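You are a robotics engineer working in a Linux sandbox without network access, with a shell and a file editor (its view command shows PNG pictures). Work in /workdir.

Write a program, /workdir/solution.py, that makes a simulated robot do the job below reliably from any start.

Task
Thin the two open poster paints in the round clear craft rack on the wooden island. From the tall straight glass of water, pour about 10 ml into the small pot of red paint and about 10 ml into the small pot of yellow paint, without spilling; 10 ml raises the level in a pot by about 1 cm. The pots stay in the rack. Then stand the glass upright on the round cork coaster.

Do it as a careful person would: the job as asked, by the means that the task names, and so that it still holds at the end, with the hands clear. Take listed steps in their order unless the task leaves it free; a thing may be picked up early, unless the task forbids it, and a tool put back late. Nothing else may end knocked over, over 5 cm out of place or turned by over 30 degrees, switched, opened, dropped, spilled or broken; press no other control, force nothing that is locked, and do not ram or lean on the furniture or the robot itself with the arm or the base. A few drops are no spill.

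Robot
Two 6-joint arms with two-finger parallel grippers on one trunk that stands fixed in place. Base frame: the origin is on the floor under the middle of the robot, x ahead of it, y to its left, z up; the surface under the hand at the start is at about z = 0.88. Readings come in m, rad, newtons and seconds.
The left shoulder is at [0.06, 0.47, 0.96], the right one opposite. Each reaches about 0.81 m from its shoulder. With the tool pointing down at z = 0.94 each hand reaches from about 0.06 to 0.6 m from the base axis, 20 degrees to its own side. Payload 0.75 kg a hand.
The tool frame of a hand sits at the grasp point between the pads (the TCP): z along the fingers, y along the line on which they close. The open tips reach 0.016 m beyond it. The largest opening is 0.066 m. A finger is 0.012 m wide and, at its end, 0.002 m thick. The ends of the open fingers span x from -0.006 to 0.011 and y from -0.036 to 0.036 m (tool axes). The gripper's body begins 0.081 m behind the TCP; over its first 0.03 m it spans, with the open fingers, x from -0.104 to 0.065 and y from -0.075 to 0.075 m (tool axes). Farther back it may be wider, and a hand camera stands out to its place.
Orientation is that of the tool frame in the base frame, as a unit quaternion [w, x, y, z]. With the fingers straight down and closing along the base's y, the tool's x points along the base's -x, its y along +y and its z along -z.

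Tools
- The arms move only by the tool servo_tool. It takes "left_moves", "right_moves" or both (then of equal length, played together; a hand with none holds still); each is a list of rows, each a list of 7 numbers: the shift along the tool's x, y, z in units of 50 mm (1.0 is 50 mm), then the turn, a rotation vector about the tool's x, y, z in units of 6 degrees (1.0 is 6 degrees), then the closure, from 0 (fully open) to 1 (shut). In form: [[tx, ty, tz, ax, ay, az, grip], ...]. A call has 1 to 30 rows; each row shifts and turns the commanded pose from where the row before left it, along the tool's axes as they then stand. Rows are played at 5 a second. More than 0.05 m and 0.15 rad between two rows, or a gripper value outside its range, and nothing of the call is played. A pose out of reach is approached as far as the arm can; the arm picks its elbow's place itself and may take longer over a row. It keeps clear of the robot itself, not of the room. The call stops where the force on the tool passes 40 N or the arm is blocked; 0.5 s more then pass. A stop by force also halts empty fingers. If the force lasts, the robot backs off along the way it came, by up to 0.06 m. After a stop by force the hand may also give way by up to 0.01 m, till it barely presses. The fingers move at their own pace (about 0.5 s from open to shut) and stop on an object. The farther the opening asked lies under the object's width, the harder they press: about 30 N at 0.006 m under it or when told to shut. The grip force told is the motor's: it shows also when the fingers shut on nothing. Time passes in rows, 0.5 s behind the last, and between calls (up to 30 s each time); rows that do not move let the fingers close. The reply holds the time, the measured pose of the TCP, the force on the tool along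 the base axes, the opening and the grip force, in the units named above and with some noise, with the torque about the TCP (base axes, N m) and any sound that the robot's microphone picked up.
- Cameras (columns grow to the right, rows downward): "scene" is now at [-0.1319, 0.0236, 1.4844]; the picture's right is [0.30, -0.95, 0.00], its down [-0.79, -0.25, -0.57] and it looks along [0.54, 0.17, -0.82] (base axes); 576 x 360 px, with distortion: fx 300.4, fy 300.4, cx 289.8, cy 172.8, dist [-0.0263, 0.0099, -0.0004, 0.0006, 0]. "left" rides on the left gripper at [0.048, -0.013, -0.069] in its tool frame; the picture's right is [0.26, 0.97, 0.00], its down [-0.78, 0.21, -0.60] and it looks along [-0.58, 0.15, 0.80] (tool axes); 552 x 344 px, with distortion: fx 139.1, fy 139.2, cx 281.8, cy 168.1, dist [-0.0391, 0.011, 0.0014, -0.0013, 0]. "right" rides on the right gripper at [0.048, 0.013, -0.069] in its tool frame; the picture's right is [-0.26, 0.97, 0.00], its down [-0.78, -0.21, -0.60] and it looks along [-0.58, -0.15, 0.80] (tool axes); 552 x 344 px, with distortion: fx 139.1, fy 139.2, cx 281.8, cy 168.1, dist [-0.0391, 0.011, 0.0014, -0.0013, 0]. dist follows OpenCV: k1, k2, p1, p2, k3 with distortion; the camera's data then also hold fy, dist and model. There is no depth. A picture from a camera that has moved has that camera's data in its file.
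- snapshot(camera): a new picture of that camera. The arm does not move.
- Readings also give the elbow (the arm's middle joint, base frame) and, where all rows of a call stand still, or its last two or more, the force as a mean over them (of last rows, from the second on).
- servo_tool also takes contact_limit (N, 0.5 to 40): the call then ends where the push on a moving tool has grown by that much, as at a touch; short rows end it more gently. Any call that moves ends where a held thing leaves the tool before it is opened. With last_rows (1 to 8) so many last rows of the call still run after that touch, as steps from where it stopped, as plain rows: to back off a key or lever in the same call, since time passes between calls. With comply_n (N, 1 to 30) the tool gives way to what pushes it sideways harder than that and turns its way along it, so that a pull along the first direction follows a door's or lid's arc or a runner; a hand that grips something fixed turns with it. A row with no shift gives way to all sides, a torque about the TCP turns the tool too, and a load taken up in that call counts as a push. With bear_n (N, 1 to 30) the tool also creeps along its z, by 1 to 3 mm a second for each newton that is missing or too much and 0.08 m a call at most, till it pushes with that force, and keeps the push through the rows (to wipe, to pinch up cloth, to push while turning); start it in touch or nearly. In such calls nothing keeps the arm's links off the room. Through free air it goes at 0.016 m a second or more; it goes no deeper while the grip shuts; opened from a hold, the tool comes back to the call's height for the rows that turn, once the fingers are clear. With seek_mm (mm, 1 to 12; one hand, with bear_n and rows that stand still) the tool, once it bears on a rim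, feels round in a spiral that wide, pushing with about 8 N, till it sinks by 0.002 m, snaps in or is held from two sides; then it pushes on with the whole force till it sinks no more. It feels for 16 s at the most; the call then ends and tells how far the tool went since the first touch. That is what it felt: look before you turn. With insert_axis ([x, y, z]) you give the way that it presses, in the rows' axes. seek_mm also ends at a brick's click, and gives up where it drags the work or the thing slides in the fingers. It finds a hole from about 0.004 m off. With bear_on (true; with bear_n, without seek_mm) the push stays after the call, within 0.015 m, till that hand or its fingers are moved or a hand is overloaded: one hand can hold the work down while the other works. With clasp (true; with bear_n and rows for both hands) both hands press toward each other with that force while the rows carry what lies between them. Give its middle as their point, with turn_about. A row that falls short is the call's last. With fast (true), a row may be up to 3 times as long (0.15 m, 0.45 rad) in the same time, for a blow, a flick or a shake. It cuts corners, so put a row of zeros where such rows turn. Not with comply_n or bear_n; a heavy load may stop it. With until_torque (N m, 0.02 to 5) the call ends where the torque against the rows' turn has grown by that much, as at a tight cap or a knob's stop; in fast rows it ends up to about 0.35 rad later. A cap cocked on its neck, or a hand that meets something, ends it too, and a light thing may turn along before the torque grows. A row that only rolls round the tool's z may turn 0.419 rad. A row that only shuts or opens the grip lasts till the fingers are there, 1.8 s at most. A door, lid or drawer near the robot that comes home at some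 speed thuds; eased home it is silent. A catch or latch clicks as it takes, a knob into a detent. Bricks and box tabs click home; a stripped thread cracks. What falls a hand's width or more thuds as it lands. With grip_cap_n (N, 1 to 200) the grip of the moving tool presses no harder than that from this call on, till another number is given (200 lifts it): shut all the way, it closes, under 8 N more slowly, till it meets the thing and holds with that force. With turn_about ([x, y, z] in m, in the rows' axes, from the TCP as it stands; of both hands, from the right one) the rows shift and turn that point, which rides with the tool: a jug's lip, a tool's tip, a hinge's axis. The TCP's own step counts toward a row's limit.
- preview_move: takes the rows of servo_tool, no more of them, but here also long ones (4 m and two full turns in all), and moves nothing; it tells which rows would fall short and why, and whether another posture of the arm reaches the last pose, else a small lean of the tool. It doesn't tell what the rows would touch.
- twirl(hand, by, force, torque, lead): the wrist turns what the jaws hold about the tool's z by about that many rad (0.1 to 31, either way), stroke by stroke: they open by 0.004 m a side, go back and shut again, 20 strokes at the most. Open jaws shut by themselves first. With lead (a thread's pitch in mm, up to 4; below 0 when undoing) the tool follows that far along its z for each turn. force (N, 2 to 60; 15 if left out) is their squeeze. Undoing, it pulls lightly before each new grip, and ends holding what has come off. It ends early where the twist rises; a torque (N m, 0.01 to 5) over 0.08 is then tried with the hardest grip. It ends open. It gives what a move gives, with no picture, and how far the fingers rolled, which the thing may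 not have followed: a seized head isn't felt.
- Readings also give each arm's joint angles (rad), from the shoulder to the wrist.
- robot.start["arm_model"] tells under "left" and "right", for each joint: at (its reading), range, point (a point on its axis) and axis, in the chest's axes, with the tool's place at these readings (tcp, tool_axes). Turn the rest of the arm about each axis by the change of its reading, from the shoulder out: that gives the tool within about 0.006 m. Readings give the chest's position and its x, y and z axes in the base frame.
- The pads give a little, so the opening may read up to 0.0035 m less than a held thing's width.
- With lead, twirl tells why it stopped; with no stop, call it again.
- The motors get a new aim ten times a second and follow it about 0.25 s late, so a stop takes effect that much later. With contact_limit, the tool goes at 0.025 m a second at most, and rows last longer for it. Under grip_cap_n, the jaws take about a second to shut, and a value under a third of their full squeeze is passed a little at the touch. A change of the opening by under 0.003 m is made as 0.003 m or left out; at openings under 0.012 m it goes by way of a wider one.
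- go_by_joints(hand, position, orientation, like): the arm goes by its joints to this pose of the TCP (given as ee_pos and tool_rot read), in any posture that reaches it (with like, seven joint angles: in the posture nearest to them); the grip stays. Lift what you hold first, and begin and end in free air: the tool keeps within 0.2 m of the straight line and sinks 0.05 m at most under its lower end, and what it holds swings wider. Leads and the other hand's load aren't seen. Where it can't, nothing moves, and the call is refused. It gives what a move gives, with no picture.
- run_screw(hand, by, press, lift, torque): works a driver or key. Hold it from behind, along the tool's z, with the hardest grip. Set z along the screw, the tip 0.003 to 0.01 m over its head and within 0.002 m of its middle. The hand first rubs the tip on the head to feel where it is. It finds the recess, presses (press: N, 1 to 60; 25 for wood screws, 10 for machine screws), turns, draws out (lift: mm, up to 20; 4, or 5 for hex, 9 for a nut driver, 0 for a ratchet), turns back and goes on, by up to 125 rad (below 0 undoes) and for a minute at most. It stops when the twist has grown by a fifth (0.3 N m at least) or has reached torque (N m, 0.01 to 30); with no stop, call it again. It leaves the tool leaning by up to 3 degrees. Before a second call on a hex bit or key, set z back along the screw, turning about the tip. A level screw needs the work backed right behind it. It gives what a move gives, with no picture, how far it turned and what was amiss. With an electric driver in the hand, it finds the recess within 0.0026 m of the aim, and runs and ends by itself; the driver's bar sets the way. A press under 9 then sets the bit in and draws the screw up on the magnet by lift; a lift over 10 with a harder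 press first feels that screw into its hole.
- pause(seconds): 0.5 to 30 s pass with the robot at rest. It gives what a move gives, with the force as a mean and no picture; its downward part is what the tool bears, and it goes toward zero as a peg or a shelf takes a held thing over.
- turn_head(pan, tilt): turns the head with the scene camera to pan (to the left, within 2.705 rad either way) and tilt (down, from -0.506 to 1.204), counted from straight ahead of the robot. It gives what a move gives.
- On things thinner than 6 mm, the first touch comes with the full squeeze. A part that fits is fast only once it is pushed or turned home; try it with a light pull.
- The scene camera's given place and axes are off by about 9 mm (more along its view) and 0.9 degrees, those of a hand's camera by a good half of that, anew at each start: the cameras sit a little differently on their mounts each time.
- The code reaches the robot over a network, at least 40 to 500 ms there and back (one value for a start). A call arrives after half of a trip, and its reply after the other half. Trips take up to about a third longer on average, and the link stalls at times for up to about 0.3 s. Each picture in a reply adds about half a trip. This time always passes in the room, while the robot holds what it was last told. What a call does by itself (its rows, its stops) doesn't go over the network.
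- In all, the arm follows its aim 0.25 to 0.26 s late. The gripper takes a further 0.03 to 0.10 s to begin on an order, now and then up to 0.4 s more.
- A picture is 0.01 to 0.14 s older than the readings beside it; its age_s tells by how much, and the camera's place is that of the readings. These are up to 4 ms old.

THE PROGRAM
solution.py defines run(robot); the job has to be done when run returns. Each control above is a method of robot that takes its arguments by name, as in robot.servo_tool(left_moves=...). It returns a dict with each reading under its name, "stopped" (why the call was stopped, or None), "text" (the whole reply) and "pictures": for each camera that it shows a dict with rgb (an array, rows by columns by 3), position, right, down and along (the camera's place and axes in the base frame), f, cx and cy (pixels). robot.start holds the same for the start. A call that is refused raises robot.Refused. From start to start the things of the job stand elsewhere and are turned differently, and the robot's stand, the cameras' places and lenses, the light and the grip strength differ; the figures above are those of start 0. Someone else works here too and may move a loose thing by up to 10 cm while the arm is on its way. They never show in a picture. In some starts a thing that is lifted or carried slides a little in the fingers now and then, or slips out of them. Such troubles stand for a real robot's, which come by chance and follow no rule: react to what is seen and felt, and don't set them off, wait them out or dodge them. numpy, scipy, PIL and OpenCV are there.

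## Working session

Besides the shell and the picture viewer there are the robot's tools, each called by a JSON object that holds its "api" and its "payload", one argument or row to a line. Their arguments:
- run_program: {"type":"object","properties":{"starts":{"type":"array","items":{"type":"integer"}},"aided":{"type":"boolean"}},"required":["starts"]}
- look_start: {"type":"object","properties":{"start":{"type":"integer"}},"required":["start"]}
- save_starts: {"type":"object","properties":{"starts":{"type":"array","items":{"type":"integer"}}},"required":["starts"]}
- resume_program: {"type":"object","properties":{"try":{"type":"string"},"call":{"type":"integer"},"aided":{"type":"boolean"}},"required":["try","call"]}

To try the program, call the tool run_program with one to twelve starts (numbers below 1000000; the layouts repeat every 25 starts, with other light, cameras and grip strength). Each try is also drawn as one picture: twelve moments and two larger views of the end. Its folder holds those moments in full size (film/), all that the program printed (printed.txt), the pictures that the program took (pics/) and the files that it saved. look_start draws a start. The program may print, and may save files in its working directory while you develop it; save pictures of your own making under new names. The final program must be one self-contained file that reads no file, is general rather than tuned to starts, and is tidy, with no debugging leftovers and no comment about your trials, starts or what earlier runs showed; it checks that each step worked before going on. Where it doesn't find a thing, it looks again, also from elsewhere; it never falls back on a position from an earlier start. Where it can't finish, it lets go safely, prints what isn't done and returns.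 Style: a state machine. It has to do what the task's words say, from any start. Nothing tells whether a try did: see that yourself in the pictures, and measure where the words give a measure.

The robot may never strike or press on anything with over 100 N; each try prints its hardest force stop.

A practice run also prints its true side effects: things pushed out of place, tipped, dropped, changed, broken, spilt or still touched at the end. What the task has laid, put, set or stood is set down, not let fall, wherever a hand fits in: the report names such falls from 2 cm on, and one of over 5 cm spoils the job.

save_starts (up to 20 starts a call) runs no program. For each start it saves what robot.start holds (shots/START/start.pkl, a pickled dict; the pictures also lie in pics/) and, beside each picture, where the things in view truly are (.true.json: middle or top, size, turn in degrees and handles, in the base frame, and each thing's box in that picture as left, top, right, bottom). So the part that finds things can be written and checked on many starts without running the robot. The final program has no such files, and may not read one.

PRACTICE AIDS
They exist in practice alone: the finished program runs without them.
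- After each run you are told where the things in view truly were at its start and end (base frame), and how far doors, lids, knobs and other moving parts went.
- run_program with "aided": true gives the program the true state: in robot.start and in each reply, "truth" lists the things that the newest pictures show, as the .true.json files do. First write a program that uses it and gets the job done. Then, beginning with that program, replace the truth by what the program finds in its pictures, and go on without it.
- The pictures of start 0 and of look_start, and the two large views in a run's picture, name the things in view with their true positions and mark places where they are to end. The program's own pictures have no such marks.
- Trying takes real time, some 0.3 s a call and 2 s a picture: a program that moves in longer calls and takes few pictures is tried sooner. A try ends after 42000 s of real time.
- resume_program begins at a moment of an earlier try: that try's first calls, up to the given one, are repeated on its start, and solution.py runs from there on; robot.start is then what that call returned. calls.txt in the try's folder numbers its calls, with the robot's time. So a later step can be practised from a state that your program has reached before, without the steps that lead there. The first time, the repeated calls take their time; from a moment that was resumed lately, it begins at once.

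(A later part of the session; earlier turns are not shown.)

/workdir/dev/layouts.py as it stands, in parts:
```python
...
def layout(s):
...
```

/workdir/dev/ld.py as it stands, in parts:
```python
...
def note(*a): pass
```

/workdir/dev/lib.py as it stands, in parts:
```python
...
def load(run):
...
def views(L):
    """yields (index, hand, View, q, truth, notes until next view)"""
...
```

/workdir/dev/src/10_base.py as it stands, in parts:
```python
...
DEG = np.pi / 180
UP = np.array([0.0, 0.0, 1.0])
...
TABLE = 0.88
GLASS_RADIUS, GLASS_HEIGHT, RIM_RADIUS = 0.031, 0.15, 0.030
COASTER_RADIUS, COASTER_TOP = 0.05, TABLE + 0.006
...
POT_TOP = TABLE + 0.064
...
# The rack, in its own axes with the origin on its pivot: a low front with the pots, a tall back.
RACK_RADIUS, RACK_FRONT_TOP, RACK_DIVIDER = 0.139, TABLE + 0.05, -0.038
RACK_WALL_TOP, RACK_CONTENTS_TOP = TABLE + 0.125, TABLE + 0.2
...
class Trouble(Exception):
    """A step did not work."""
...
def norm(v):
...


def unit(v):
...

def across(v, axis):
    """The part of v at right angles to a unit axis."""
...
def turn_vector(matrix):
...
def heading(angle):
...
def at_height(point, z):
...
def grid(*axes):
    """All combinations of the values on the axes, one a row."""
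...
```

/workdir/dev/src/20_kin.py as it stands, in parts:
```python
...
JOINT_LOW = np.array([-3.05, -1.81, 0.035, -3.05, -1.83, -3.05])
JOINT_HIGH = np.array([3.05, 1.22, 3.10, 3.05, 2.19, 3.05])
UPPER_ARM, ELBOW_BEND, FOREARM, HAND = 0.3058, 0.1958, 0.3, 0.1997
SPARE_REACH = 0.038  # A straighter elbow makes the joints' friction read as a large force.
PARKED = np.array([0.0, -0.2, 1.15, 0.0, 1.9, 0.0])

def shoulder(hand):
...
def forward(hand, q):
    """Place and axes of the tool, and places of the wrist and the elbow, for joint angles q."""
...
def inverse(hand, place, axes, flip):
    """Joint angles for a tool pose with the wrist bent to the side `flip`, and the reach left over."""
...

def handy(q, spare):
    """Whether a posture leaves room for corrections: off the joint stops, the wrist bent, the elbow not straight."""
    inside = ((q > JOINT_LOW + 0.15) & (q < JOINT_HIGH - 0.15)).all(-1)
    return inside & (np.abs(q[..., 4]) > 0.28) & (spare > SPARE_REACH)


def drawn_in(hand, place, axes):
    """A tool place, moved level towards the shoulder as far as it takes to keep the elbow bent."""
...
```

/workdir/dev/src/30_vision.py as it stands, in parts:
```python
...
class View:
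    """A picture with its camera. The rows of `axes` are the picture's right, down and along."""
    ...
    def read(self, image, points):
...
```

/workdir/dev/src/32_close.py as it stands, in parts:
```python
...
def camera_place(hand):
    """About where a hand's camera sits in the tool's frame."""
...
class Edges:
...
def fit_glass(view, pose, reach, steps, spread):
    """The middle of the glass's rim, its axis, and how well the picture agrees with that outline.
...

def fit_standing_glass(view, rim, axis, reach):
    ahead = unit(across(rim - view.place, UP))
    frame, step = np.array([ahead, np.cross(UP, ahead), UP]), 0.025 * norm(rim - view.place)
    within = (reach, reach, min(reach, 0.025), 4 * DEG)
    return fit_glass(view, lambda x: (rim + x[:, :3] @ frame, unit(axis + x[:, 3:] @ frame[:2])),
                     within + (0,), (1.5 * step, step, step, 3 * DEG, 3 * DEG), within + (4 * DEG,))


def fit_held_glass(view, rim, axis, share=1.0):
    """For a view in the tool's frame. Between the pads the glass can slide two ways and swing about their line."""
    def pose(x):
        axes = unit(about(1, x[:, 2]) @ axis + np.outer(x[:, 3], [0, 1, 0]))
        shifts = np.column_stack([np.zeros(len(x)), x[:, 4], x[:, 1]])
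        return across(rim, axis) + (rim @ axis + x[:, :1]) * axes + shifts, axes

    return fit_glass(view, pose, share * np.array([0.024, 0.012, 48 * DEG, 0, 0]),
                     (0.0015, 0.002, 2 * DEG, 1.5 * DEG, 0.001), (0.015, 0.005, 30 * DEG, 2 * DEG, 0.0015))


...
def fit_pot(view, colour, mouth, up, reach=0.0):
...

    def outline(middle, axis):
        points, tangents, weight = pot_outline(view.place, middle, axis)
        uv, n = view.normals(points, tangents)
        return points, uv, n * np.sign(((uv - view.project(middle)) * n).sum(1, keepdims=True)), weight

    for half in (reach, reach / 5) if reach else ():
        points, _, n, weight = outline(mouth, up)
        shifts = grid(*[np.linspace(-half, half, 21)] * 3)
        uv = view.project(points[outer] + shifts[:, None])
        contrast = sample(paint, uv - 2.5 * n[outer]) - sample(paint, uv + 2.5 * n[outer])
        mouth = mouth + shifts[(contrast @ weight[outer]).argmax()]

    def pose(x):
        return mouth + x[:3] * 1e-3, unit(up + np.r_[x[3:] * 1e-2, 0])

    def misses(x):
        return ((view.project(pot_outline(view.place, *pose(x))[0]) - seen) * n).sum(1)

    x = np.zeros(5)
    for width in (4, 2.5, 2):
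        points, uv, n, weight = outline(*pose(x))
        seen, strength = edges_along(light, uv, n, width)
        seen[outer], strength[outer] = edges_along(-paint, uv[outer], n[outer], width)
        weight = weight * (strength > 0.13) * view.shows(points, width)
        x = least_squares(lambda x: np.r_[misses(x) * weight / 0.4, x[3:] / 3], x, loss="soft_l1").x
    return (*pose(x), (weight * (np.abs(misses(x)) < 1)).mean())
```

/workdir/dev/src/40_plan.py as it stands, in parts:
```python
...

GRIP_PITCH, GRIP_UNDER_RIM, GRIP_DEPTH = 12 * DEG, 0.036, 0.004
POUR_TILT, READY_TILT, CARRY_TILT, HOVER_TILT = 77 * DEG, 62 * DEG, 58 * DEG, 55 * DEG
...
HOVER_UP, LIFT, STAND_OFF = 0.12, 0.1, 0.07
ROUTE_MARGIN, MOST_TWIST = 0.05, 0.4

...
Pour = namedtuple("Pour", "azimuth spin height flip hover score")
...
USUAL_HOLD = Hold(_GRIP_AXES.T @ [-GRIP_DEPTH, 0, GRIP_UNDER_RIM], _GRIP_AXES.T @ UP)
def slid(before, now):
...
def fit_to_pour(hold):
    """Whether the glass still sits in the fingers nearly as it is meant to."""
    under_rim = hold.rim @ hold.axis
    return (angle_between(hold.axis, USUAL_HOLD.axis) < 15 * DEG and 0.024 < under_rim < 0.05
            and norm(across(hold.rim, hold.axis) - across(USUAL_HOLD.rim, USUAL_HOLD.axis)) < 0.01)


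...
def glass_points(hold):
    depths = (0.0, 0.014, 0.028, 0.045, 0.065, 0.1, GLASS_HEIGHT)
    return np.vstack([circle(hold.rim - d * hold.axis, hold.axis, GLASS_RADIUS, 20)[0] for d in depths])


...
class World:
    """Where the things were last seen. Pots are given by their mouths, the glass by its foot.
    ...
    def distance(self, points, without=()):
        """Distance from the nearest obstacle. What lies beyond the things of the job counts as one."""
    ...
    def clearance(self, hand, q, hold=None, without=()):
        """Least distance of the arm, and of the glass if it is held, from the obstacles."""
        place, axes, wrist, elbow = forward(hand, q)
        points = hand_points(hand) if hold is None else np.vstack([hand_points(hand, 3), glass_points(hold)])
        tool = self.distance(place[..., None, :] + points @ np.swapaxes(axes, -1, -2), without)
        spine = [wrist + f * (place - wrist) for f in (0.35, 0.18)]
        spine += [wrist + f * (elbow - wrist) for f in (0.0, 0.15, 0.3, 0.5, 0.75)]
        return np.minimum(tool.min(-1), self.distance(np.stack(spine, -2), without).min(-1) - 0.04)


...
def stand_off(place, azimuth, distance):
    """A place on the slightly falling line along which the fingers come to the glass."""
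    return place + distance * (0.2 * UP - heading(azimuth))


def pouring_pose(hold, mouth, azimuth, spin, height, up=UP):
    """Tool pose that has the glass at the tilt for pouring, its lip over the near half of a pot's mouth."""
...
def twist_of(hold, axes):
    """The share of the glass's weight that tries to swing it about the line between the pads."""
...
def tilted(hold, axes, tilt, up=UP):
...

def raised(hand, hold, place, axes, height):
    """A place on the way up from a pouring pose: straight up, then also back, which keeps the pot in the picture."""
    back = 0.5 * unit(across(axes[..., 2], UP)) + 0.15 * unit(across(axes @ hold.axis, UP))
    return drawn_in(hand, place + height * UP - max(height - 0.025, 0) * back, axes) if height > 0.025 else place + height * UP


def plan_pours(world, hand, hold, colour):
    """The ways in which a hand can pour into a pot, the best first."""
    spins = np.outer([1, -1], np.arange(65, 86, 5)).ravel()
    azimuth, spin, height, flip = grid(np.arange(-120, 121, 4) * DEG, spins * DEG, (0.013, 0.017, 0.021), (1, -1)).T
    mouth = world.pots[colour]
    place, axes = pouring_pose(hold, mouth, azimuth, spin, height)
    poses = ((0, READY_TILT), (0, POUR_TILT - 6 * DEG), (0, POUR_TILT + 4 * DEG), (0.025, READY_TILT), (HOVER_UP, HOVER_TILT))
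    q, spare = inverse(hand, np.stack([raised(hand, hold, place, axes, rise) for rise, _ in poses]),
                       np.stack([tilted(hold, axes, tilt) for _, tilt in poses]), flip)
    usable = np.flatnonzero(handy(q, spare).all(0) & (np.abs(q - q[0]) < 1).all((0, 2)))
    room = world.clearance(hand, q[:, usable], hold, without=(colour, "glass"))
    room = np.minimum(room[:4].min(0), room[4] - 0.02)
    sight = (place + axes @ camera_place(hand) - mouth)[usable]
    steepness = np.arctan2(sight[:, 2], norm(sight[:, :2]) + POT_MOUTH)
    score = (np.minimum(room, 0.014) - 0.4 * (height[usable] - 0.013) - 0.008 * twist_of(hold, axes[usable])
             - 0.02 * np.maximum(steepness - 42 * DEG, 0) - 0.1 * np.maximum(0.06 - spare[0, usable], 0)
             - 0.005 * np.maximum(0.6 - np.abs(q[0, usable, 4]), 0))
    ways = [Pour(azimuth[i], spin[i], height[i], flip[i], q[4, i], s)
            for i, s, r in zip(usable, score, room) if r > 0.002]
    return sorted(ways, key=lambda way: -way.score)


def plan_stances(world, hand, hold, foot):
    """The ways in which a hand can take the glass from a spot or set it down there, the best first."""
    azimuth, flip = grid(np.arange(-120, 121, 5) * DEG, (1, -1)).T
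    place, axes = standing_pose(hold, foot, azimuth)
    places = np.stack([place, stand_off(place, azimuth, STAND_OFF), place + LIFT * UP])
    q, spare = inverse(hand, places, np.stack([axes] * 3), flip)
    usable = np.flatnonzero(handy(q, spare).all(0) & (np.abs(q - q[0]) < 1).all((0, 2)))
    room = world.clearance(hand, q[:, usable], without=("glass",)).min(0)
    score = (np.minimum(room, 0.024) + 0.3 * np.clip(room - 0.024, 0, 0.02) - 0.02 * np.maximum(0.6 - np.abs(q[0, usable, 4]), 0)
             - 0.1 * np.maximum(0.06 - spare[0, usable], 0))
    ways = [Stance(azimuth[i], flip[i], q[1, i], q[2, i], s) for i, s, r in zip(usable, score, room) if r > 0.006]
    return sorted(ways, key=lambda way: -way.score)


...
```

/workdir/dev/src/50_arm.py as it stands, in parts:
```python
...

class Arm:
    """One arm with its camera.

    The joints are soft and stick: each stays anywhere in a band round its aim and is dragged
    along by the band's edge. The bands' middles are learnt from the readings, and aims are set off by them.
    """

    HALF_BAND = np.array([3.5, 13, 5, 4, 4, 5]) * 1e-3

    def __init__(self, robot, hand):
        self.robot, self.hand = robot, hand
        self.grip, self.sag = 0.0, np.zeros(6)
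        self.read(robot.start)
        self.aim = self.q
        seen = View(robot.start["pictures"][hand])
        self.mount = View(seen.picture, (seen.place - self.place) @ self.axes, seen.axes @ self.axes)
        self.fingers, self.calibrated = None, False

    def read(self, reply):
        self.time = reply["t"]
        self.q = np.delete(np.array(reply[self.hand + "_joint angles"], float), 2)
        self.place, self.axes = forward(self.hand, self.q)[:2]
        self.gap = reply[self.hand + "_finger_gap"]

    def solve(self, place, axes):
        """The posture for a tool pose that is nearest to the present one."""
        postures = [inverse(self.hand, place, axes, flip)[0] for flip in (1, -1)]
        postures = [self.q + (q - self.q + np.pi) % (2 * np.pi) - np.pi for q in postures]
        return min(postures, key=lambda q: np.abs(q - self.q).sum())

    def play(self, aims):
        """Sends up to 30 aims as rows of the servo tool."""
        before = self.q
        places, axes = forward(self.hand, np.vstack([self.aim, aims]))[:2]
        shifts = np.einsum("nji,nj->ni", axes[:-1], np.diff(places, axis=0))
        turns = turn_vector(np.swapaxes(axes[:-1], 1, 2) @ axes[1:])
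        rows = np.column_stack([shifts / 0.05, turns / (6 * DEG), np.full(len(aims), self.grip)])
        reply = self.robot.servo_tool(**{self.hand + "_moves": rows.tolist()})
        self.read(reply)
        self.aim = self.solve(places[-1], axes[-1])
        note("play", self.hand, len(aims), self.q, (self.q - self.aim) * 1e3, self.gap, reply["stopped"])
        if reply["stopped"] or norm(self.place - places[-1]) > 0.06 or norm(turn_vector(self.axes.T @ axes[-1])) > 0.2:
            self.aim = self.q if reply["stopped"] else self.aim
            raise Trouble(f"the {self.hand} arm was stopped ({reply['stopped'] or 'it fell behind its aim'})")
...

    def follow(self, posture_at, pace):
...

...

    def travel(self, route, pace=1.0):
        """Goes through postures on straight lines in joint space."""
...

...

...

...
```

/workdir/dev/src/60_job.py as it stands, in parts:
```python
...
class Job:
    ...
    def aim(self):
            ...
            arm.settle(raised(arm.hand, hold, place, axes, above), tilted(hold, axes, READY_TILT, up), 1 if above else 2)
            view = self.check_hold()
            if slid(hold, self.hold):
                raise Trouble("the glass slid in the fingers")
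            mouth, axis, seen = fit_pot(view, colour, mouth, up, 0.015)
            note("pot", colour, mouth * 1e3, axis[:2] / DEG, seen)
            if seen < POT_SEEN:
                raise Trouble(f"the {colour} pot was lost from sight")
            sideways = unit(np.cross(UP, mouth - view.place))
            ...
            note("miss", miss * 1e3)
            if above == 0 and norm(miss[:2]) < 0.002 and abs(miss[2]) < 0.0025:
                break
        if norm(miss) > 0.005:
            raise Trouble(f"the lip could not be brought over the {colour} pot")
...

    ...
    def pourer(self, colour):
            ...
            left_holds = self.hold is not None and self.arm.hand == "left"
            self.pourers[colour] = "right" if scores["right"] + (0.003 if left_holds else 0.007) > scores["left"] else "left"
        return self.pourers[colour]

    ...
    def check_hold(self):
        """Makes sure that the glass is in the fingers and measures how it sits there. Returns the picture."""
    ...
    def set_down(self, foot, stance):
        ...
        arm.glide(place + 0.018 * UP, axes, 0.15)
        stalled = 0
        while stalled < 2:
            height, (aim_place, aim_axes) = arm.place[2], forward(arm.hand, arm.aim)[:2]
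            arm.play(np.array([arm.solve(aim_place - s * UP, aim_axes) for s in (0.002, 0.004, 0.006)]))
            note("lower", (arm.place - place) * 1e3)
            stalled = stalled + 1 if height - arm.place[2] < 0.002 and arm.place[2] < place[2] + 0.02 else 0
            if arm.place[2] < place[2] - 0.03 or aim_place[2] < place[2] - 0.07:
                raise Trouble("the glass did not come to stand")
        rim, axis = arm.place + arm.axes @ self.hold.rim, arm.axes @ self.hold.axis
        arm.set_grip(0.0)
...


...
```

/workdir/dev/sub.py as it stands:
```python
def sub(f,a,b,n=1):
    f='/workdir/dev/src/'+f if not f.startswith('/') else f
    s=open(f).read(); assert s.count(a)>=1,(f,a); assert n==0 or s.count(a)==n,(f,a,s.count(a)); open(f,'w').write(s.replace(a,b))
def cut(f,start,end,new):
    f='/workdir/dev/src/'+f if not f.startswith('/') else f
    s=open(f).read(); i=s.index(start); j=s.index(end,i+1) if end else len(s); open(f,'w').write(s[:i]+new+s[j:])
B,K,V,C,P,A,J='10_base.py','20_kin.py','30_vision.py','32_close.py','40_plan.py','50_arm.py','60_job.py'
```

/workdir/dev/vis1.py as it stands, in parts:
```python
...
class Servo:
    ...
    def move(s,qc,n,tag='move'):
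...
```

View /workdir/dev/s.png

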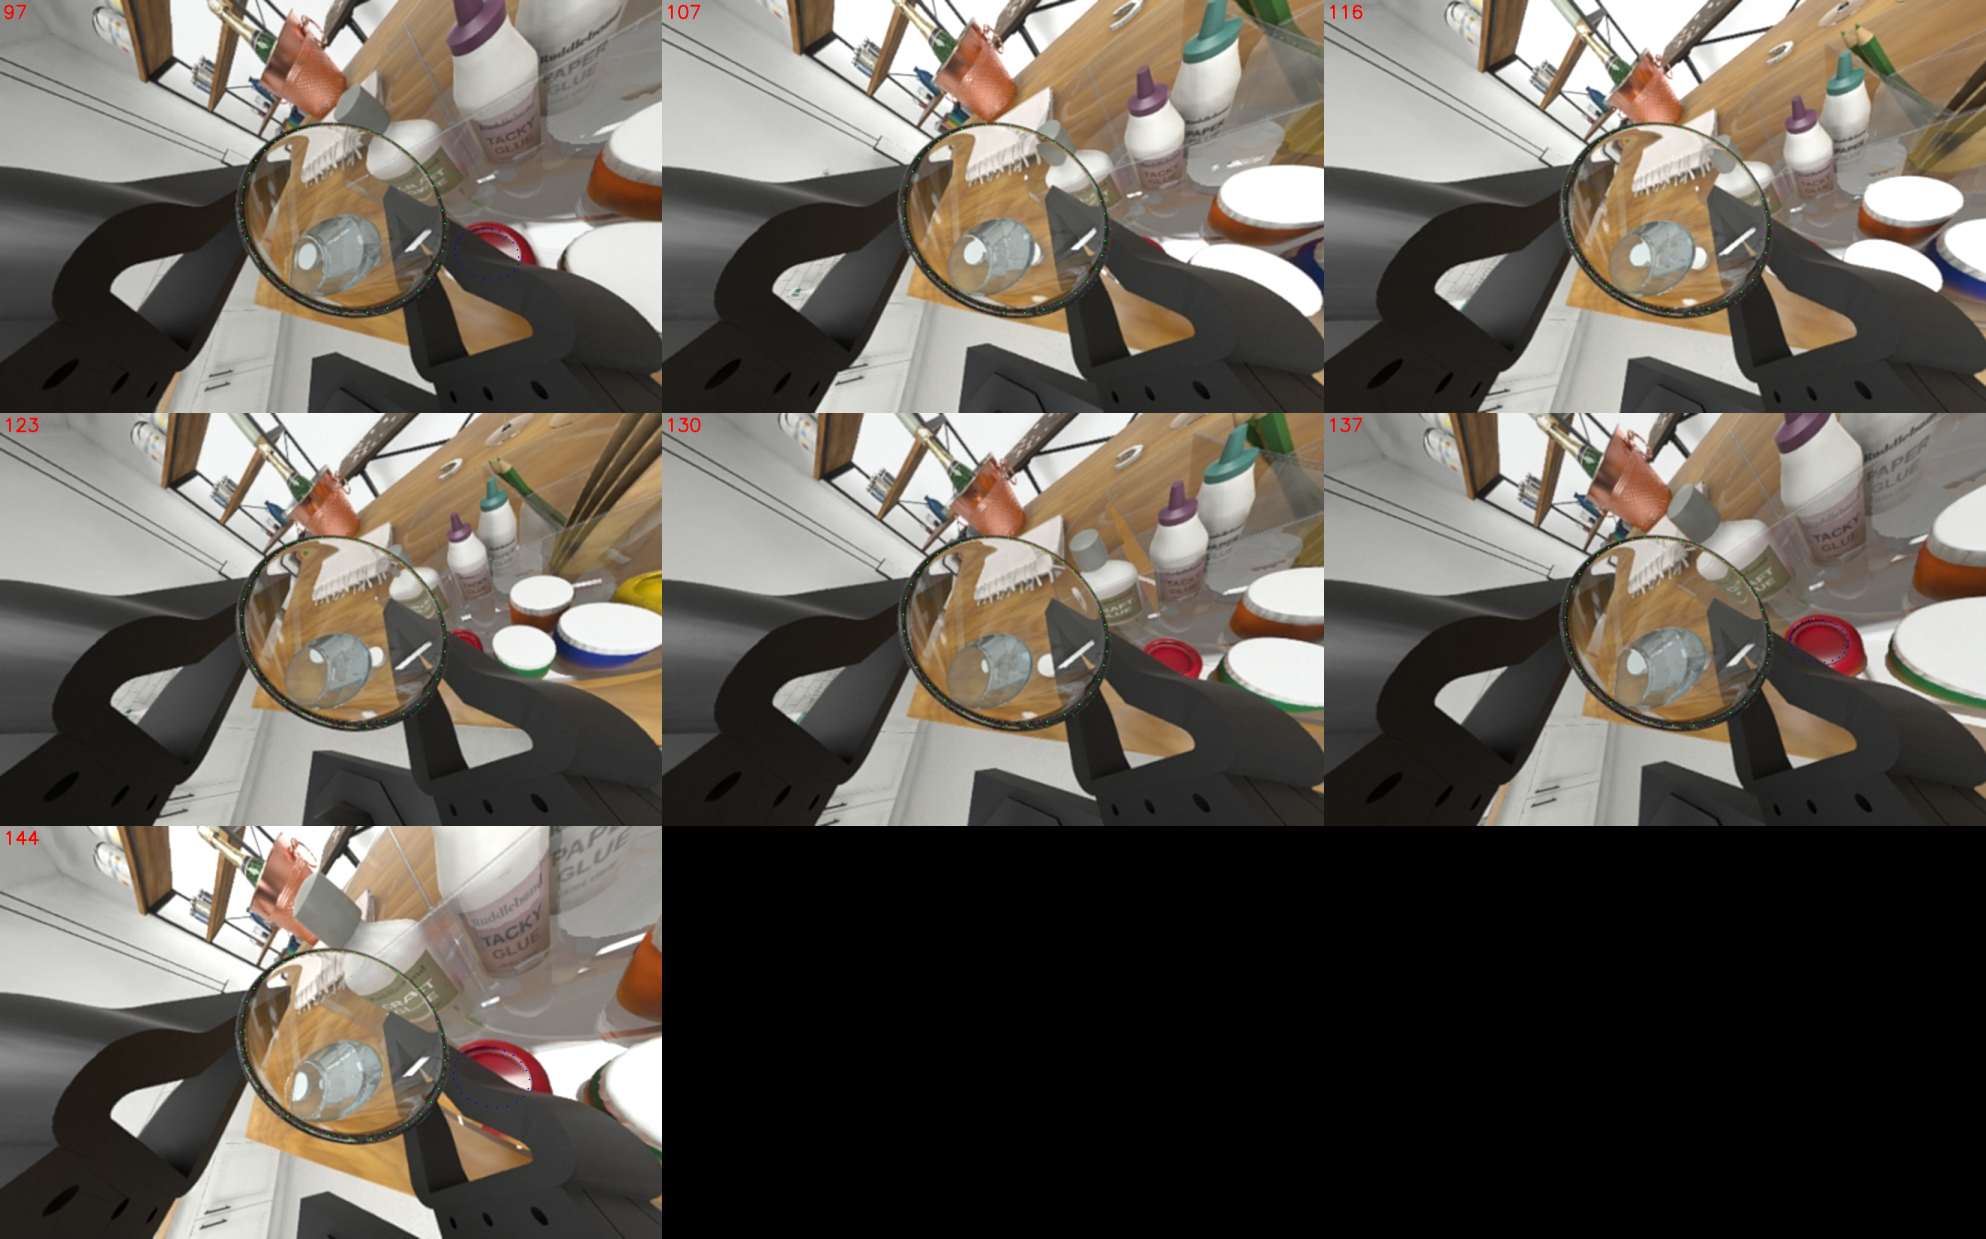

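```bash
cd /workdir; python - <<'E'
exec(open('/workdir/dev/sub.py').read())
sub(B,'RACK_RADIUS, RACK_FRONT_TOP, RACK_DIVIDER = 0.139, TABLE + 0.05, -0.038','RACK_RADIUS, RACK_FRONT_TOP, RACK_DIVIDER = 0.138, TABLE + 0.06, -0.038')
# kinematics: outreach
sub(K,'def handy(q, spare):','''def outreach(q):
    """How far out from the shoulder the elbow and the tool are, which is what loads the shoulder."""
    q2, q3, q4, q5 = np.moveaxis(q, -1, 0)[1:5]
    elbow = UPPER_ARM * np.sin(q2 + ELBOW_BEND)
    hand = np.sin(q2 + q3) * np.cos(q5) + np.cos(q2 + q3) * np.sin(q5) * np.cos(q4)
    return elbow, elbow + FOREARM * np.sin(q2 + q3) + HAND * hand


def handy(q, spare):''')
sub(K,'return inside & (np.abs(q[..., 4]) > 0.28) & (spare > SPARE_REACH)','return inside & (np.abs(q[..., 4]) > 0.28) & (spare > SPARE_REACH) & (outreach(q)[1] < MOST_OUTREACH)')
sub(K,'PARKED =','MOST_OUTREACH = 0.685\nPARKED =')
# planning
sub(P,'12 * DEG, 0.036, 0.004','12 * DEG, 0.04, 0.003')
sub(P,'''        tool = self.distance(place[..., None, :] + points @ np.swapaxes(axes, -1, -2), without)''','''        tool = self.distance(place[..., None, :] + points @ np.swapaxes(axes, -1, -2), without) - AXES_ERROR * norm(points)''')
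sub(P,'ROUTE_MARGIN, MOST_TWIST = 0.05, 0.4','ROUTE_MARGIN, MOST_TWIST, AXES_ERROR = 0.045, 0.4, 3 * DEG')
sub(P,'depths = (0.0, 0.014, 0.028, 0.045, 0.065, 0.1, GLASS_HEIGHT)','depths = (0.0, 0.012, 0.024, 0.036, 0.048, 0.06, 0.075, 0.1, GLASS_HEIGHT)')
sub(P,'(0.2 * UP - heading(azimuth))','(0.45 * UP - heading(azimuth))')
cut(P,'def raised(','def plan_stances(','''def raised(hand, hold, place, axes, height):
    """A place on the way up from a pouring pose: straight up, then also back, which keeps the pot in the picture."""
    if height <= 0.02:
        return place + height * UP
    back = 0.5 * unit(across(axes[..., 2], UP)) + 0.3 * unit(across(axes @ hold.axis, UP))
    return drawn_in(hand, place + height * UP - (height - 0.02) * back, axes)


def past_finger(hand, place, axes, point):
    """How far a point lies on the open side of the lower finger's edge, as the hand's camera sees it."""
    eye, local = camera_place(hand), np.einsum("...i,...ij->...j", point - place, axes)
    local[..., 1], side = np.abs(local[..., 1]), np.sign(local[..., 1:2])
    eye = eye * np.concatenate([np.ones_like(side), side, np.ones_like(side)], -1)
    return ((local - eye) * unit(np.cross([0.024, 0.055, -0.045] - eye, [0.009, 0.033, 0.016] - eye))).sum(-1)


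def plan_pours(world, hand, hold, colour):
    """The ways in which a hand can pour into a pot, the best first."""
    spins, heights = np.outer([1, -1], np.arange(65, 91, 5)).ravel() * DEG, np.arange(0.013, 0.034, 0.004)
    azimuth, spin, height, flip = grid(np.arange(-120, 121, 4) * DEG, spins, heights, (1, -1)).T
    mouth = world.pots[colour]
    place, axes = pouring_pose(hold, mouth, azimuth, spin, height)
    poses = ((0, READY_TILT), (0, POUR_TILT), (0, POUR_TILT + 4 * DEG), (0.04, READY_TILT), (HOVER_UP, HOVER_TILT))
    q, spare = inverse(hand, np.stack([raised(hand, hold, place, axes, rise) for rise, _ in poses]),
                       np.stack([tilted(hold, axes, tilt) for _, tilt in poses]), flip)
    shown = past_finger(hand, place, axes, mouth)
    usable = np.flatnonzero(handy(q, spare).all(0) & (np.abs(q - q[0]) < 1).all((0, 2)) & (shown > 0.004))
    q, spare, place, axes, shown = q[:, usable], spare[0, usable], place[usable], axes[usable], shown[usable]
    room = world.clearance(hand, q, hold, without=(colour, "glass"))
    room = np.minimum(room[:4].min(0), room[4] - 0.02)
    score = (np.minimum(room, 0.009) - 0.25 * (height[usable] - 0.013) - 0.006 * twist_of(hold, axes)
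             - 0.3 * np.maximum(0.016 - shown, 0) - 0.1 * np.maximum(0.06 - spare, 0)
             - 0.1 * np.maximum(outreach(q[0])[1] - 0.63, 0) - 0.005 * np.maximum(0.6 - np.abs(q[0, :, 4]), 0))
    ways = [Pour(azimuth[i], spin[i], height[i], flip[i], hover, s)
            for i, hover, s, r in zip(usable, q[4], score, room) if r > 0]
    return sorted(ways, key=lambda way: -way.score)


''')
E
cat > dev/plantest.py <<'E'
exec(open('/workdir/dev/ld.py').read())
for s in range(25):
    L=layout(s); w=World({c:at_height(L[c],POT_TOP) for c in('red','yellow')},0); G=at_height(L['glass'],TABLE); w.coaster=at_height(L['coaster'],COASTER_TOP)
    out=[]; t=time.time()
    for h,c in(('right','red'),('left','red'),('right','yellow')):
        P=plan_pours(w,h,USUAL_HOLD,c)
        if P:
            p=P[0]; pl,ax=pouring_pose(USUAL_HOLD,w.pots[c],p.azimuth,p.spin,p.height)
            Q=[inverse(h,pl,tilted(USUAL_HOLD,ax,t_),p.flip)[0] for t_ in (READY_TILT,POUR_TILT,POUR_TILT+4*DEG)]; room=w.clearance(h,np.array(Q),USUAL_HOLD,(c,)).min()
        out.append('%s%s '%(h[0],c[0])+('%4d %3d h%2d r%2d v%2d o%2d %4.1f'%(p.azimuth/DEG,p.spin/DEG,p.height*1e3+.1,room*1e3,past_finger(h,pl,ax,w.pots[c])*1e3,outreach(Q[0])[1]*100,p.score*1e3) if P else ' '*29))
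    for h,f in(('right',G),('left',G),('right',w.coaster)):
        S=plan_stances(w,h,USUAL_HOLD,f)
        out.append(h[0]+' '+('%4d %2d'%(S[0].azimuth/DEG,S[0].score*1e3) if S else ' '*7))
    print('%2d'%s,'|'.join(out),'%.1f'%(time.time()-t))
E
python dev/plantest.py
```

```text
 0 rr                              |lr  -16 -65 h21 r 9 v33 o24  4.5|ry    0  70 h25 r 9 v32 o62  4.0|r   20 21|l  -10 21|r  -29 25 1.9
 1 rr                              |lr  -16 -65 h21 r 9 v33 o28  4.5|ry    0  70 h25 r 9 v32 o57  4.0|r   20 21|l        |r  -29 25 2.1
 2 rr                              |lr  -68  70 h25 r 9 v32 o32  4.0|ry    0  70 h25 r 9 v32 o65  1.9|r   14 21|l   -5 21|r   70 25 1.7
 3 rr  -16  65 h33 r 5 v36 o67 -7.7|lr  -16 -65 h21 r 9 v33 o37  4.5|ry   72 -70 h21 r 9 v31 o49  5.0|r  -40 21|l        |r  -14 25 2.7
 4 rr  -96  75 h25 r 9 v30 o57  4.5|lr  -16 -65 h21 r 9 v33 o51  4.5|ry   72 -70 h21 r 9 v31 o37  5.0|r   59 21|l        |r    0 25 3.3
 5 rr                              |lr  -16 -65 h21 r 9 v33 o35  4.5|ry    0  70 h25 r 9 v32 o55  4.0|r   -5 21|l  -40 21|r   59 25 2.3
 6 rr                              |lr  -16 -65 h21 r 9 v33 o41  4.5|ry    0  70 h25 r 9 v32 o58  4.0|r   20 12|l        |r  -45 25 2.2
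 7 rr  -68  75 h25 r 9 v30 o65  1.8|lr  -16 -65 h21 r 9 v33 o42  4.5|ry   72 -70 h21 r 9 v31 o44  5.0|r   14 21|l        |r   59 25 3.3
 8 rr  -96  75 h25 r 9 v30 o53  4.5|lr  -16 -65 h21 r 9 v33 o51  4.5|ry   72 -70 h21 r 9 v31 o32  5.0|r  -20 21|l        |r   59 25 3.3
 9 rr  -68  75 h25 r 9 v30 o66  1.3|lr  -16 -65 h21 r 9 v33 o37  4.5|ry   72 -70 h21 r 9 v31 o44  5.0|r  100 21|l        |r  -45 25 3.2
10 rr                              |lr  -16 -65 h21 r 9 v33 o33  4.5|ry    0  70 h25 r 9 v32 o60  4.0|r    5 21|l   -5 21|r  -25 25 2.0
11 rr  -68  75 h25 r 9 v30 o66  1.4|lr  -16 -65 h21 r 9 v33 o47  4.5|ry   72 -70 h21 r 9 v31 o46  5.0|r   95 21|l        |r   45 25 3.3
12 rr  -96  75 h25 r 9 v30 o55  4.5|lr  -16 -65 h21 r 9 v33 o48  4.5|ry   72 -70 h21 r 9 v31 o34  5.0|r  -55 21|l        |r  -35 25 3.5
13 rr                              |lr  -16 -65 h21 r 9 v33 o39  4.5|ry    0  70 h25 r 9 v32 o57  4.0|r  105 21|l        |r  -20 25 2.3
14 rr  -12  65 h33 r 5 v36 o67 -6.4|lr  -12 -70 h21 r10 v31 o43  5.0|ry   72 -70 h21 r 9 v31 o50  5.0|r    0 21|l  -29 21|r   -5 25 2.7
15 rr  -16  65 h33 r 5 v36 o68 -8.6|lr  -16 -65 h21 r 9 v33 o33  4.5|ry   72 -70 h21 r 9 v31 o49  5.0|r   70 21|l        |r   75 25 2.7
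16 rr  -16  65 h33 r 5 v36 o67 -6.7|lr  -16 -65 h21 r 9 v33 o44  4.5|ry   72 -70 h21 r 9 v31 o50  5.0|r  -55 21|l        |r  -20 25 3.0
17 rr                              |lr   12 -65 h33 r 9 v36 o34  1.5|ry    0  70 h25 r 9 v32 o58  4.0|r   59 21|l        |r   10 25 1.8
18 rr  -92  75 h25 r10 v30 o59  4.5|lr  -16 -65 h21 r 9 v33 o48  4.5|ry   72 -70 h21 r 9 v31 o39  5.0|r   65 21|l        |r  -20 25 3.6
19 rr  -68  75 h25 r 9 v30 o67  0.4|lr  -16 -65 h21 r 9 v33 o48  4.5|ry   72 -70 h21 r 9 v31 o47  5.0|r   75 21|l        |r   50 25 3.3
20 rr  -84  75 h25 r10 v30 o62  4.5|lr  -16 -65 h21 r 9 v33 o46  4.5|ry   72 -70 h21 r 9 v31 o41  5.0|r  -50 21|l        |r   40 25 3.2
21 rr                              |lr  -16 -65 h21 r 9 v33 o28  4.5|ry    0  70 h25 r 9 v32 o57  4.0|r   65 21|l        |r    0 25 2.0
22 rr                              |lr  -96  75 h25 r 9 v30 o16  4.5|ry    0  70 h25 r 9 v32 o60  3.5|r  115 21|l   14 19|r  -29 25 1.5
23 rr  -84  75 h25 r10 v30 o59  4.5|lr  -96  75 h25 r 9 v30 o38  4.5|ry   72 -70 h21 r 9 v31 o36  5.0|r    5 21|l        |r    5 25 3.4
24 rr                              |lr   12 -75 h29 r 8 v31 o39  3.0|ry   -4  85 h33 r 8 v27 o68 -3.7|r   -5 21|l  -14 21|r    5 25 1.4
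```

```bash
cd /workdir; python - <<'E'
exec(open('/workdir/dev/sub.py').read())
sub(P,'np.arange(65, 91, 5)','np.arange(70, 91, 5)')
sub(P,'shown = past_finger(hand, place, axes, mouth)','shown = past_finger(hand, place, tilted(hold, axes, READY_TILT), mouth)')
sub(P,'(shown > 0.004)','(shown > 0.008)')
sub(P,'np.maximum(0.016 - shown, 0)','np.maximum(0.018 - shown, 0)')
sub(P,'0.006 * twist_of(hold, axes)','0.008 * twist_of(hold, axes)')
sub('/workdir/dev/plantest.py','past_finger(h,pl,ax,','past_finger(h,pl,tilted(USUAL_HOLD,ax,READY_TILT),')
sub(P,'room = world.clearance(hand, q[:, usable], without=("glass",)).min(0)','room = world.clearance(hand, q[:, usable], without=("glass",)).min(0) + 0.005')
sub(P,'< 15 * DEG and 0.024 < under_rim < 0.05','< 10 * DEG and 0.03 < under_rim < 0.052')
E
python dev/plantest.py | awk 'NR%3==0||NR==18||NR>22'
python - <<'E'
exec(open('/workdir/dev/lib.py').read())
for h,c,az,sp,ht in (('left','red',-16,-70,.021),('right','yellow',0,70,.025),('right','yellow',72,-70,.021),('right','red',-96,75,.025)):
    m=np.array([0.33,0.2 if h=='left' else 0,POT_TOP]); pl,ax=pouring_pose(USUAL_HOLD,m,az*DEG,sp*DEG,ht)
    print(h,c,[int(1e3*past_finger(h,raised(h,USUAL_HOLD,pl,ax,r),tilted(USUAL_HOLD,ax,t*DEG),m)) for r,t in ((0,77),(0,62),(.025,62),(.06,62),(.12,55))])
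E
```

```text
 2 rr                              |lr    4 -70 h25 r10 v21 o31  3.3|ry    0  70 h25 r 9 v21 o65  1.2|r   14 24|l   -5 24|r   70 26 1.3
 5 rr                              |lr    4 -75 h25 r 9 v19 o36  4.0|ry    0  70 h25 r 9 v21 o55  3.3|r   -5 24|l  -40 24|r   59 26 2.0
 8 rr  -96  75 h25 r 9 v19 o53  4.0|lr    4 -75 h25 r 9 v19 o53  4.0|ry   72 -70 h21 r 9 v19 o32  4.3|r  -20 24|l        |r   59 26 2.9
11 rr  -68  75 h25 r 9 v19 o66  0.8|lr    4 -75 h25 r 9 v19 o49  4.0|ry   72 -70 h21 r 9 v19 o46  4.3|r   95 24|l        |r   45 26 2.8
14 rr  -20  70 h33 r 3 v21 o68 -11.1|lr    4 -75 h21 r 8 v19 o44  4.4|ry   72 -70 h21 r 9 v19 o50  4.3|r    0 24|l  -29 24|r   -5 26 2.3
17 rr                              |lr   12 -75 h29 r 6 v19 o33  0.8|ry    0  70 h25 r 9 v21 o58  3.3|r   59 24|l        |r   10 26 1.7
20 rr  -84  75 h25 r10 v19 o62  4.0|lr    4 -75 h25 r 9 v19 o48  4.0|ry   72 -70 h21 r 9 v19 o41  4.3|r  -50 24|l        |r   40 26 2.8
22 rr                              |lr    4 -75 h25 r 9 v19 o16  4.0|ry    0  70 h25 r 9 v21 o60  2.8|r  115 24|l   14 24|r  -29 26 1.2
23 rr  -84  75 h25 r10 v19 o59  4.0|lr    4 -75 h25 r 9 v19 o43  4.0|ry   72 -70 h21 r 9 v19 o36  4.3|r    5 24|l        |r    5 26 2.7
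24 rr                              |lr   12 -75 h29 r 8 v19 o39  2.5|ry   -4  80 h33 r 9 v16 o68 -4.6|r   -5 24|l  -14 24|r    5 26 1.3
left red [31, 20, 24, 40, 50]
right yellow [32, 21, 24, 40, 50]
right yellow [31, 19, 19, 32, 35]
right red [30, 19, 21, 36, 32]
```

```bash
cd /workdir; python - <<'E'
exec(open('/workdir/dev/sub.py').read())
cut(A,'class Arm:','    def travel(','''class Arm:
    """One arm with its camera.

    The joints are soft and stick: each stays anywhere in a band round its aim and is dragged
    along by the band's edge. Aims are set off by these bands, and the readings correct them.
    """

    def __init__(self, robot, hand):
        self.robot, self.hand = robot, hand
        self.grip, self.drift = 0.0, np.zeros(6)
        self.read(robot.start)
        self.aim = self.q
        seen = View(robot.start["pictures"][hand])
        self.mount = View(seen.picture, (seen.place - self.place) @ self.axes, seen.axes @ self.axes)
        self.fingers, self.calibrated = None, False

    def read(self, reply):
        self.time = reply["t"]
        self.q = np.delete(np.array(reply[self.hand + "_joint angles"], float), 2)
        self.place, self.axes = forward(self.hand, self.q)[:2]
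        self.gap = reply[self.hand + "_finger_gap"]
        self.borne = reply[self.hand + "_ft_force"][2] > TOUCH_FORCE

    def band(self, q):
        """Middle and half width of each joint's band. The shoulder's grow with its load."""
        elbow, tool = outreach(q)
        middle, half = np.zeros(q.shape) + self.drift, np.zeros(q.shape) + [0.0035, 0.007, 0.0065, 0.004, 0.004, 0.005]
        middle[..., 1] += 0.04 * elbow + (0.022 + 0.018 * self.grip) * tool - 0.009
        half[..., 1] += 0.017 * elbow + (0.014 + 0.005 * self.grip) * tool
        return middle, half

    def solve(self, place, axes):
        """The posture for a tool pose that is nearest to the present one."""
        postures = [inverse(self.hand, place, axes, flip)[0] for flip in (1, -1)]
        postures = [self.q + (q - self.q + np.pi) % (2 * np.pi) - np.pi for q in postures]
        return min(postures, key=lambda q: np.abs(q - self.q).sum())

    def play(self, aims):
        """Sends up to 30 aims as rows of the servo tool."""
        before = self.q
        places, axes = forward(self.hand, np.vstack([self.aim, aims]))[:2]
        shifts = np.einsum("nji,nj->ni", axes[:-1], np.diff(places, axis=0))
        turns = turn_vector(np.swapaxes(axes[:-1], 1, 2) @ axes[1:])
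        rows = np.column_stack([shifts / 0.05, turns / (6 * DEG), np.full(len(aims), self.grip)])
        reply = self.robot.servo_tool(**{self.hand + "_moves": rows.tolist()})
        self.read(reply)
        self.aim = self.q if reply["stopped"] else self.solve(places[-1], axes[-1])
        note("play", self.hand, len(aims), self.q, (self.q - self.aim) * 1e3, self.gap, reply["stopped"])
        middle, half = self.band(self.q)
        if reply["stopped"]:
            self.drift = np.zeros(6)
            raise Trouble(f"the {self.hand} arm was stopped: {reply['stopped']}")
        place, axes = forward(self.hand, self.aim + middle)[:2]
        if norm(self.place - place) > 0.06 or norm(turn_vector(self.axes.T @ axes)) > 0.2:
            raise Trouble(f"the {self.hand} arm fell behind its aim")
        if not self.borne:
            off, moved = self.q - self.aim - middle, np.sign(self.q - before) * (np.abs(self.q - before) > 0.0025)
            self.drift = np.clip(self.drift + np.where(moved, off + moved * half, off - np.clip(off, -half, half)), -0.06, 0.06)

    def follow(self, posture_at, pace):
        """Moves along a path given as a function of 0..1, starting and ending gently. Pace 1 is a brisk move.

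        Joints that are to move first take up their play.
        """
        q = posture_at(np.linspace(0, 1, 21))
        if ((q[-1] < JOINT_LOW + 0.03) | (q[-1] > JOINT_HIGH - 0.03)).any():
            raise Trouble(f"the {self.hand} arm would run into a joint's stop")
        places, axes = forward(self.hand, q)[:2]
        need = max(norm(np.diff(places, axis=0)).max() / 0.03, np.abs(np.diff(q, axis=0)).max() / 0.13,
                   norm(turn_vector(np.swapaxes(axes[:-1], 1, 2) @ axes[1:])).max() / 0.11) * 20 * 1.5 / pace
        pieces = int(need // 27) + 1
        s = np.linspace(0, 1, max(3, int(np.ceil(need / pieces))) + 1)[1:]
        for piece in range(pieces):
            path = posture_at((piece + s * s * (3 - 2 * s)) / pieces)
            (middle, half), way = self.band(path), path[-1] - self.q
            aims = np.where(np.abs(way) > 0.002, path - middle + np.sign(way) * half,
                            path - self.q + self.aim - middle + self.band(self.q)[0])
            first = min(int(norm(np.diff(forward(self.hand, np.stack([self.aim, aims[0]]))[0], axis=0))[0] / 0.03), 3)
            self.play(np.vstack([np.linspace(self.aim, aims[0], first + 2)[1:-1], aims]))

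''')
sub(A,'class Arm:','TOUCH_FORCE = 6.5  # Newtons upward: more than the joints\' friction alone makes of the reading.\n\n\nclass Arm:')
# job
sub(J,'(0.003 if left_holds else 0.007)','(0.002 if left_holds else 0.003)')
sub(J,'''            view = self.check_hold()
            if slid(hold, self.hold):
                raise Trouble("the glass slid in the fingers")
''','''            view = self.check_hold()
            if slid(hold, self.hold):
                raise Trouble("the glass slid in the fingers")
            if arm.borne:
                note("borne", way.height)
                way = way._replace(height=way.height + 0.008)
''')
sub(J,'''            if above == 0 and norm(miss[:2]) < 0.002 and abs(miss[2]) < 0.0025:
                break
        if norm(miss) > 0.005:''','''            if above == 0 and norm(miss[:2]) < 0.002 and -0.002 < miss[2] < 0.004 and not arm.borne:
                break
        if norm(miss[:2]) > 0.004 or not -0.004 < miss[2] < 0.007 or arm.borne:''')
cut(J,'        stalled = 0\n','        rim, axis = arm.place + arm.axes @ self.hold.rim','''        stalled = 0
        while stalled < (1 if arm.borne else 3):
            height, (aim_place, aim_axes) = arm.place[2], forward(arm.hand, arm.aim)[:2]
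            arm.play(np.array([arm.solve(aim_place - s * UP, aim_axes) for s in (0.002, 0.004, 0.006)]))
            note("lower", (arm.place - place) * 1e3, arm.borne)
            stalled = stalled + 1 if height - arm.place[2] < 0.002 else 0
            if arm.place[2] < place[2] - 0.04 or aim_place[2] < place[2] - 0.08:
                raise Trouble("the glass did not come to stand")
''')
sub(C,'shifts = grid(*[np.linspace(-half, half, 21)] * 3)','shifts = grid(*[np.linspace(-half, half, 23)] * 2, np.linspace(-1, 1, 9) * min(half, 0.014))')
sub(C,'np.r_[misses(x) * weight / 0.4, x[3:] / 3]','np.r_[misses(x) * weight / 0.4, x[2] / 6, x[3:] / 3]')
E
cat > dev/stest.py <<'E'
# refit all standing-glass frames of the given runs, starting from the previous estimate
exec(open('/workdir/dev/lib.py').read())
from multiprocessing import Pool
J=[]
for r in [x.split('/')[-2] for p in sys.argv[1:] for x in sorted(glob.glob(f'/workdir/runs/{p}*/log.pkl'))]:
    n0=0
    for i,h,v,q,T,N in views(load(r)):
        R=[n for n in N if n[0]=='rim']
        if R and R[0][3]<0.52 and n0<3: n0+=1; J.append((r,i,v,np.array(R[0][1])*1e-3,R[0][3]))
def f(j):
    r,i,v,rim,s0=j; t=time.process_time(); a=fit_standing_glass(v,rim+[0.008,-0.006,0.005],UP,0.03); t=time.process_time()-t
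    side=unit(np.cross(UP,rim-v.place)); fa=max(fit_standing_glass(v,rim+k*side,UP,0.02)[2] for k in (-0.06,0.06))
    return '%s %d was %.2f now %.2f false %.2f d %s ax %s %.1fs'%(r,i,s0,a[2],fa,(a[0]-rim)*1e3,a[1][:2]/DEG,t)
with Pool(4) as p: print('\n'.join(p.map(f,J)))
E
nproc; python - <<'E'
exec(open('/workdir/dev/sub.py').read())
cut(C,'    within = (reach, reach, min(reach, 0.025), 4 * DEG)','def fit_held_glass','''    within = (reach, reach, min(reach, 0.02), lean, lean)
    return fit_glass(view, lambda x: (rim + x[:, :3] @ frame, unit(axis + x[:, 3:] @ frame[:2])),
                     within, (1.6 * step, step, step, 4 * DEG, 3 * DEG), within)


''')
sub(C,'def fit_standing_glass(view, rim, axis, reach):','def fit_standing_glass(view, rim, axis, reach, lean=6.5 * DEG):')
E
python dev/stest.py 017
```

```text
2
017_start0 412 was 0.47 now 0.47 false 0.25 d [ 0.2 -0.3  0.1] ax [ 1.4 -1.6] 0.7s
017_start0 417 was 0.52 now 0.52 false 0.30 d [-0.3 -0.  -0.1] ax [ 1.3 -2.4] 0.9s
017_start0 582 was 0.44 now 0.44 false 0.22 d [0.1 0.  0.1] ax [ 0.8 -1.3] 0.6s
017_start1 31 was 0.42 now 0.42 false 0.26 d [ 0.1 -0.   0. ] ax [-4.5 -1.4] 0.9s
017_start1 68 was 0.38 now 0.38 false 0.27 d [-0.   0.1 -0. ] ax [-4.2 -1.3] 0.8s
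017_start1 105 was 0.38 now 0.38 false 0.28 d [-0.1 -0.1 -0. ] ax [-4.  -1.1] 0.8s
017_start2 31 was 0.46 now 0.46 false 0.27 d [-0.5 -0.1  0. ] ax [-2.1  3.9] 0.6s
017_start2 36 was 0.49 now 0.49 false 0.30 d [ 0.2 -0.2 -0.1] ax [-1.1  3.1] 0.7s
017_start2 251 was 0.48 now 0.48 false 0.35 d [ 0.8 -0.4 -0.2] ax [1.3 2.6] 0.4s
017_start22 33 was 0.51 now 0.51 false 0.32 d [ 0.5  0.1 -0. ] ax [-2.6 -0.1] 0.7s
017_start22 254 was 0.47 now 0.47 false 0.26 d [ 0.1 -0.3  0.2] ax [ 2.2 -0. ] 0.4s
017_start22 259 was 0.48 now 0.48 false 0.27 d [ 0.  -0.4  0.1] ax [2.  0.1] 0.8s
017_start3 33 was 0.47 now 0.47 false 0.25 d [-0.1 -0.1 -0. ] ax [2.7 1.6] 0.4s
017_start3 38 was 0.44 now 0.44 false 0.23 d [ 0.1  0.  -0. ] ax [3.  1.4] 0.6s
017_start3 44 was 0.49 now 0.49 false 0.30 d [-0.1 -0.1  0. ] ax [2.7 1.5] 0.9s
017_start9 33 was 0.50 now 0.50 false 0.28 d [-0.3 -0.1  0.1] ax [-0.5 -0.2] 0.6s
017_start9 264 was 0.44 now 0.44 false 0.40 d [-0.3  0.1  0.2] ax [-1.2  1.5] 0.5s
```

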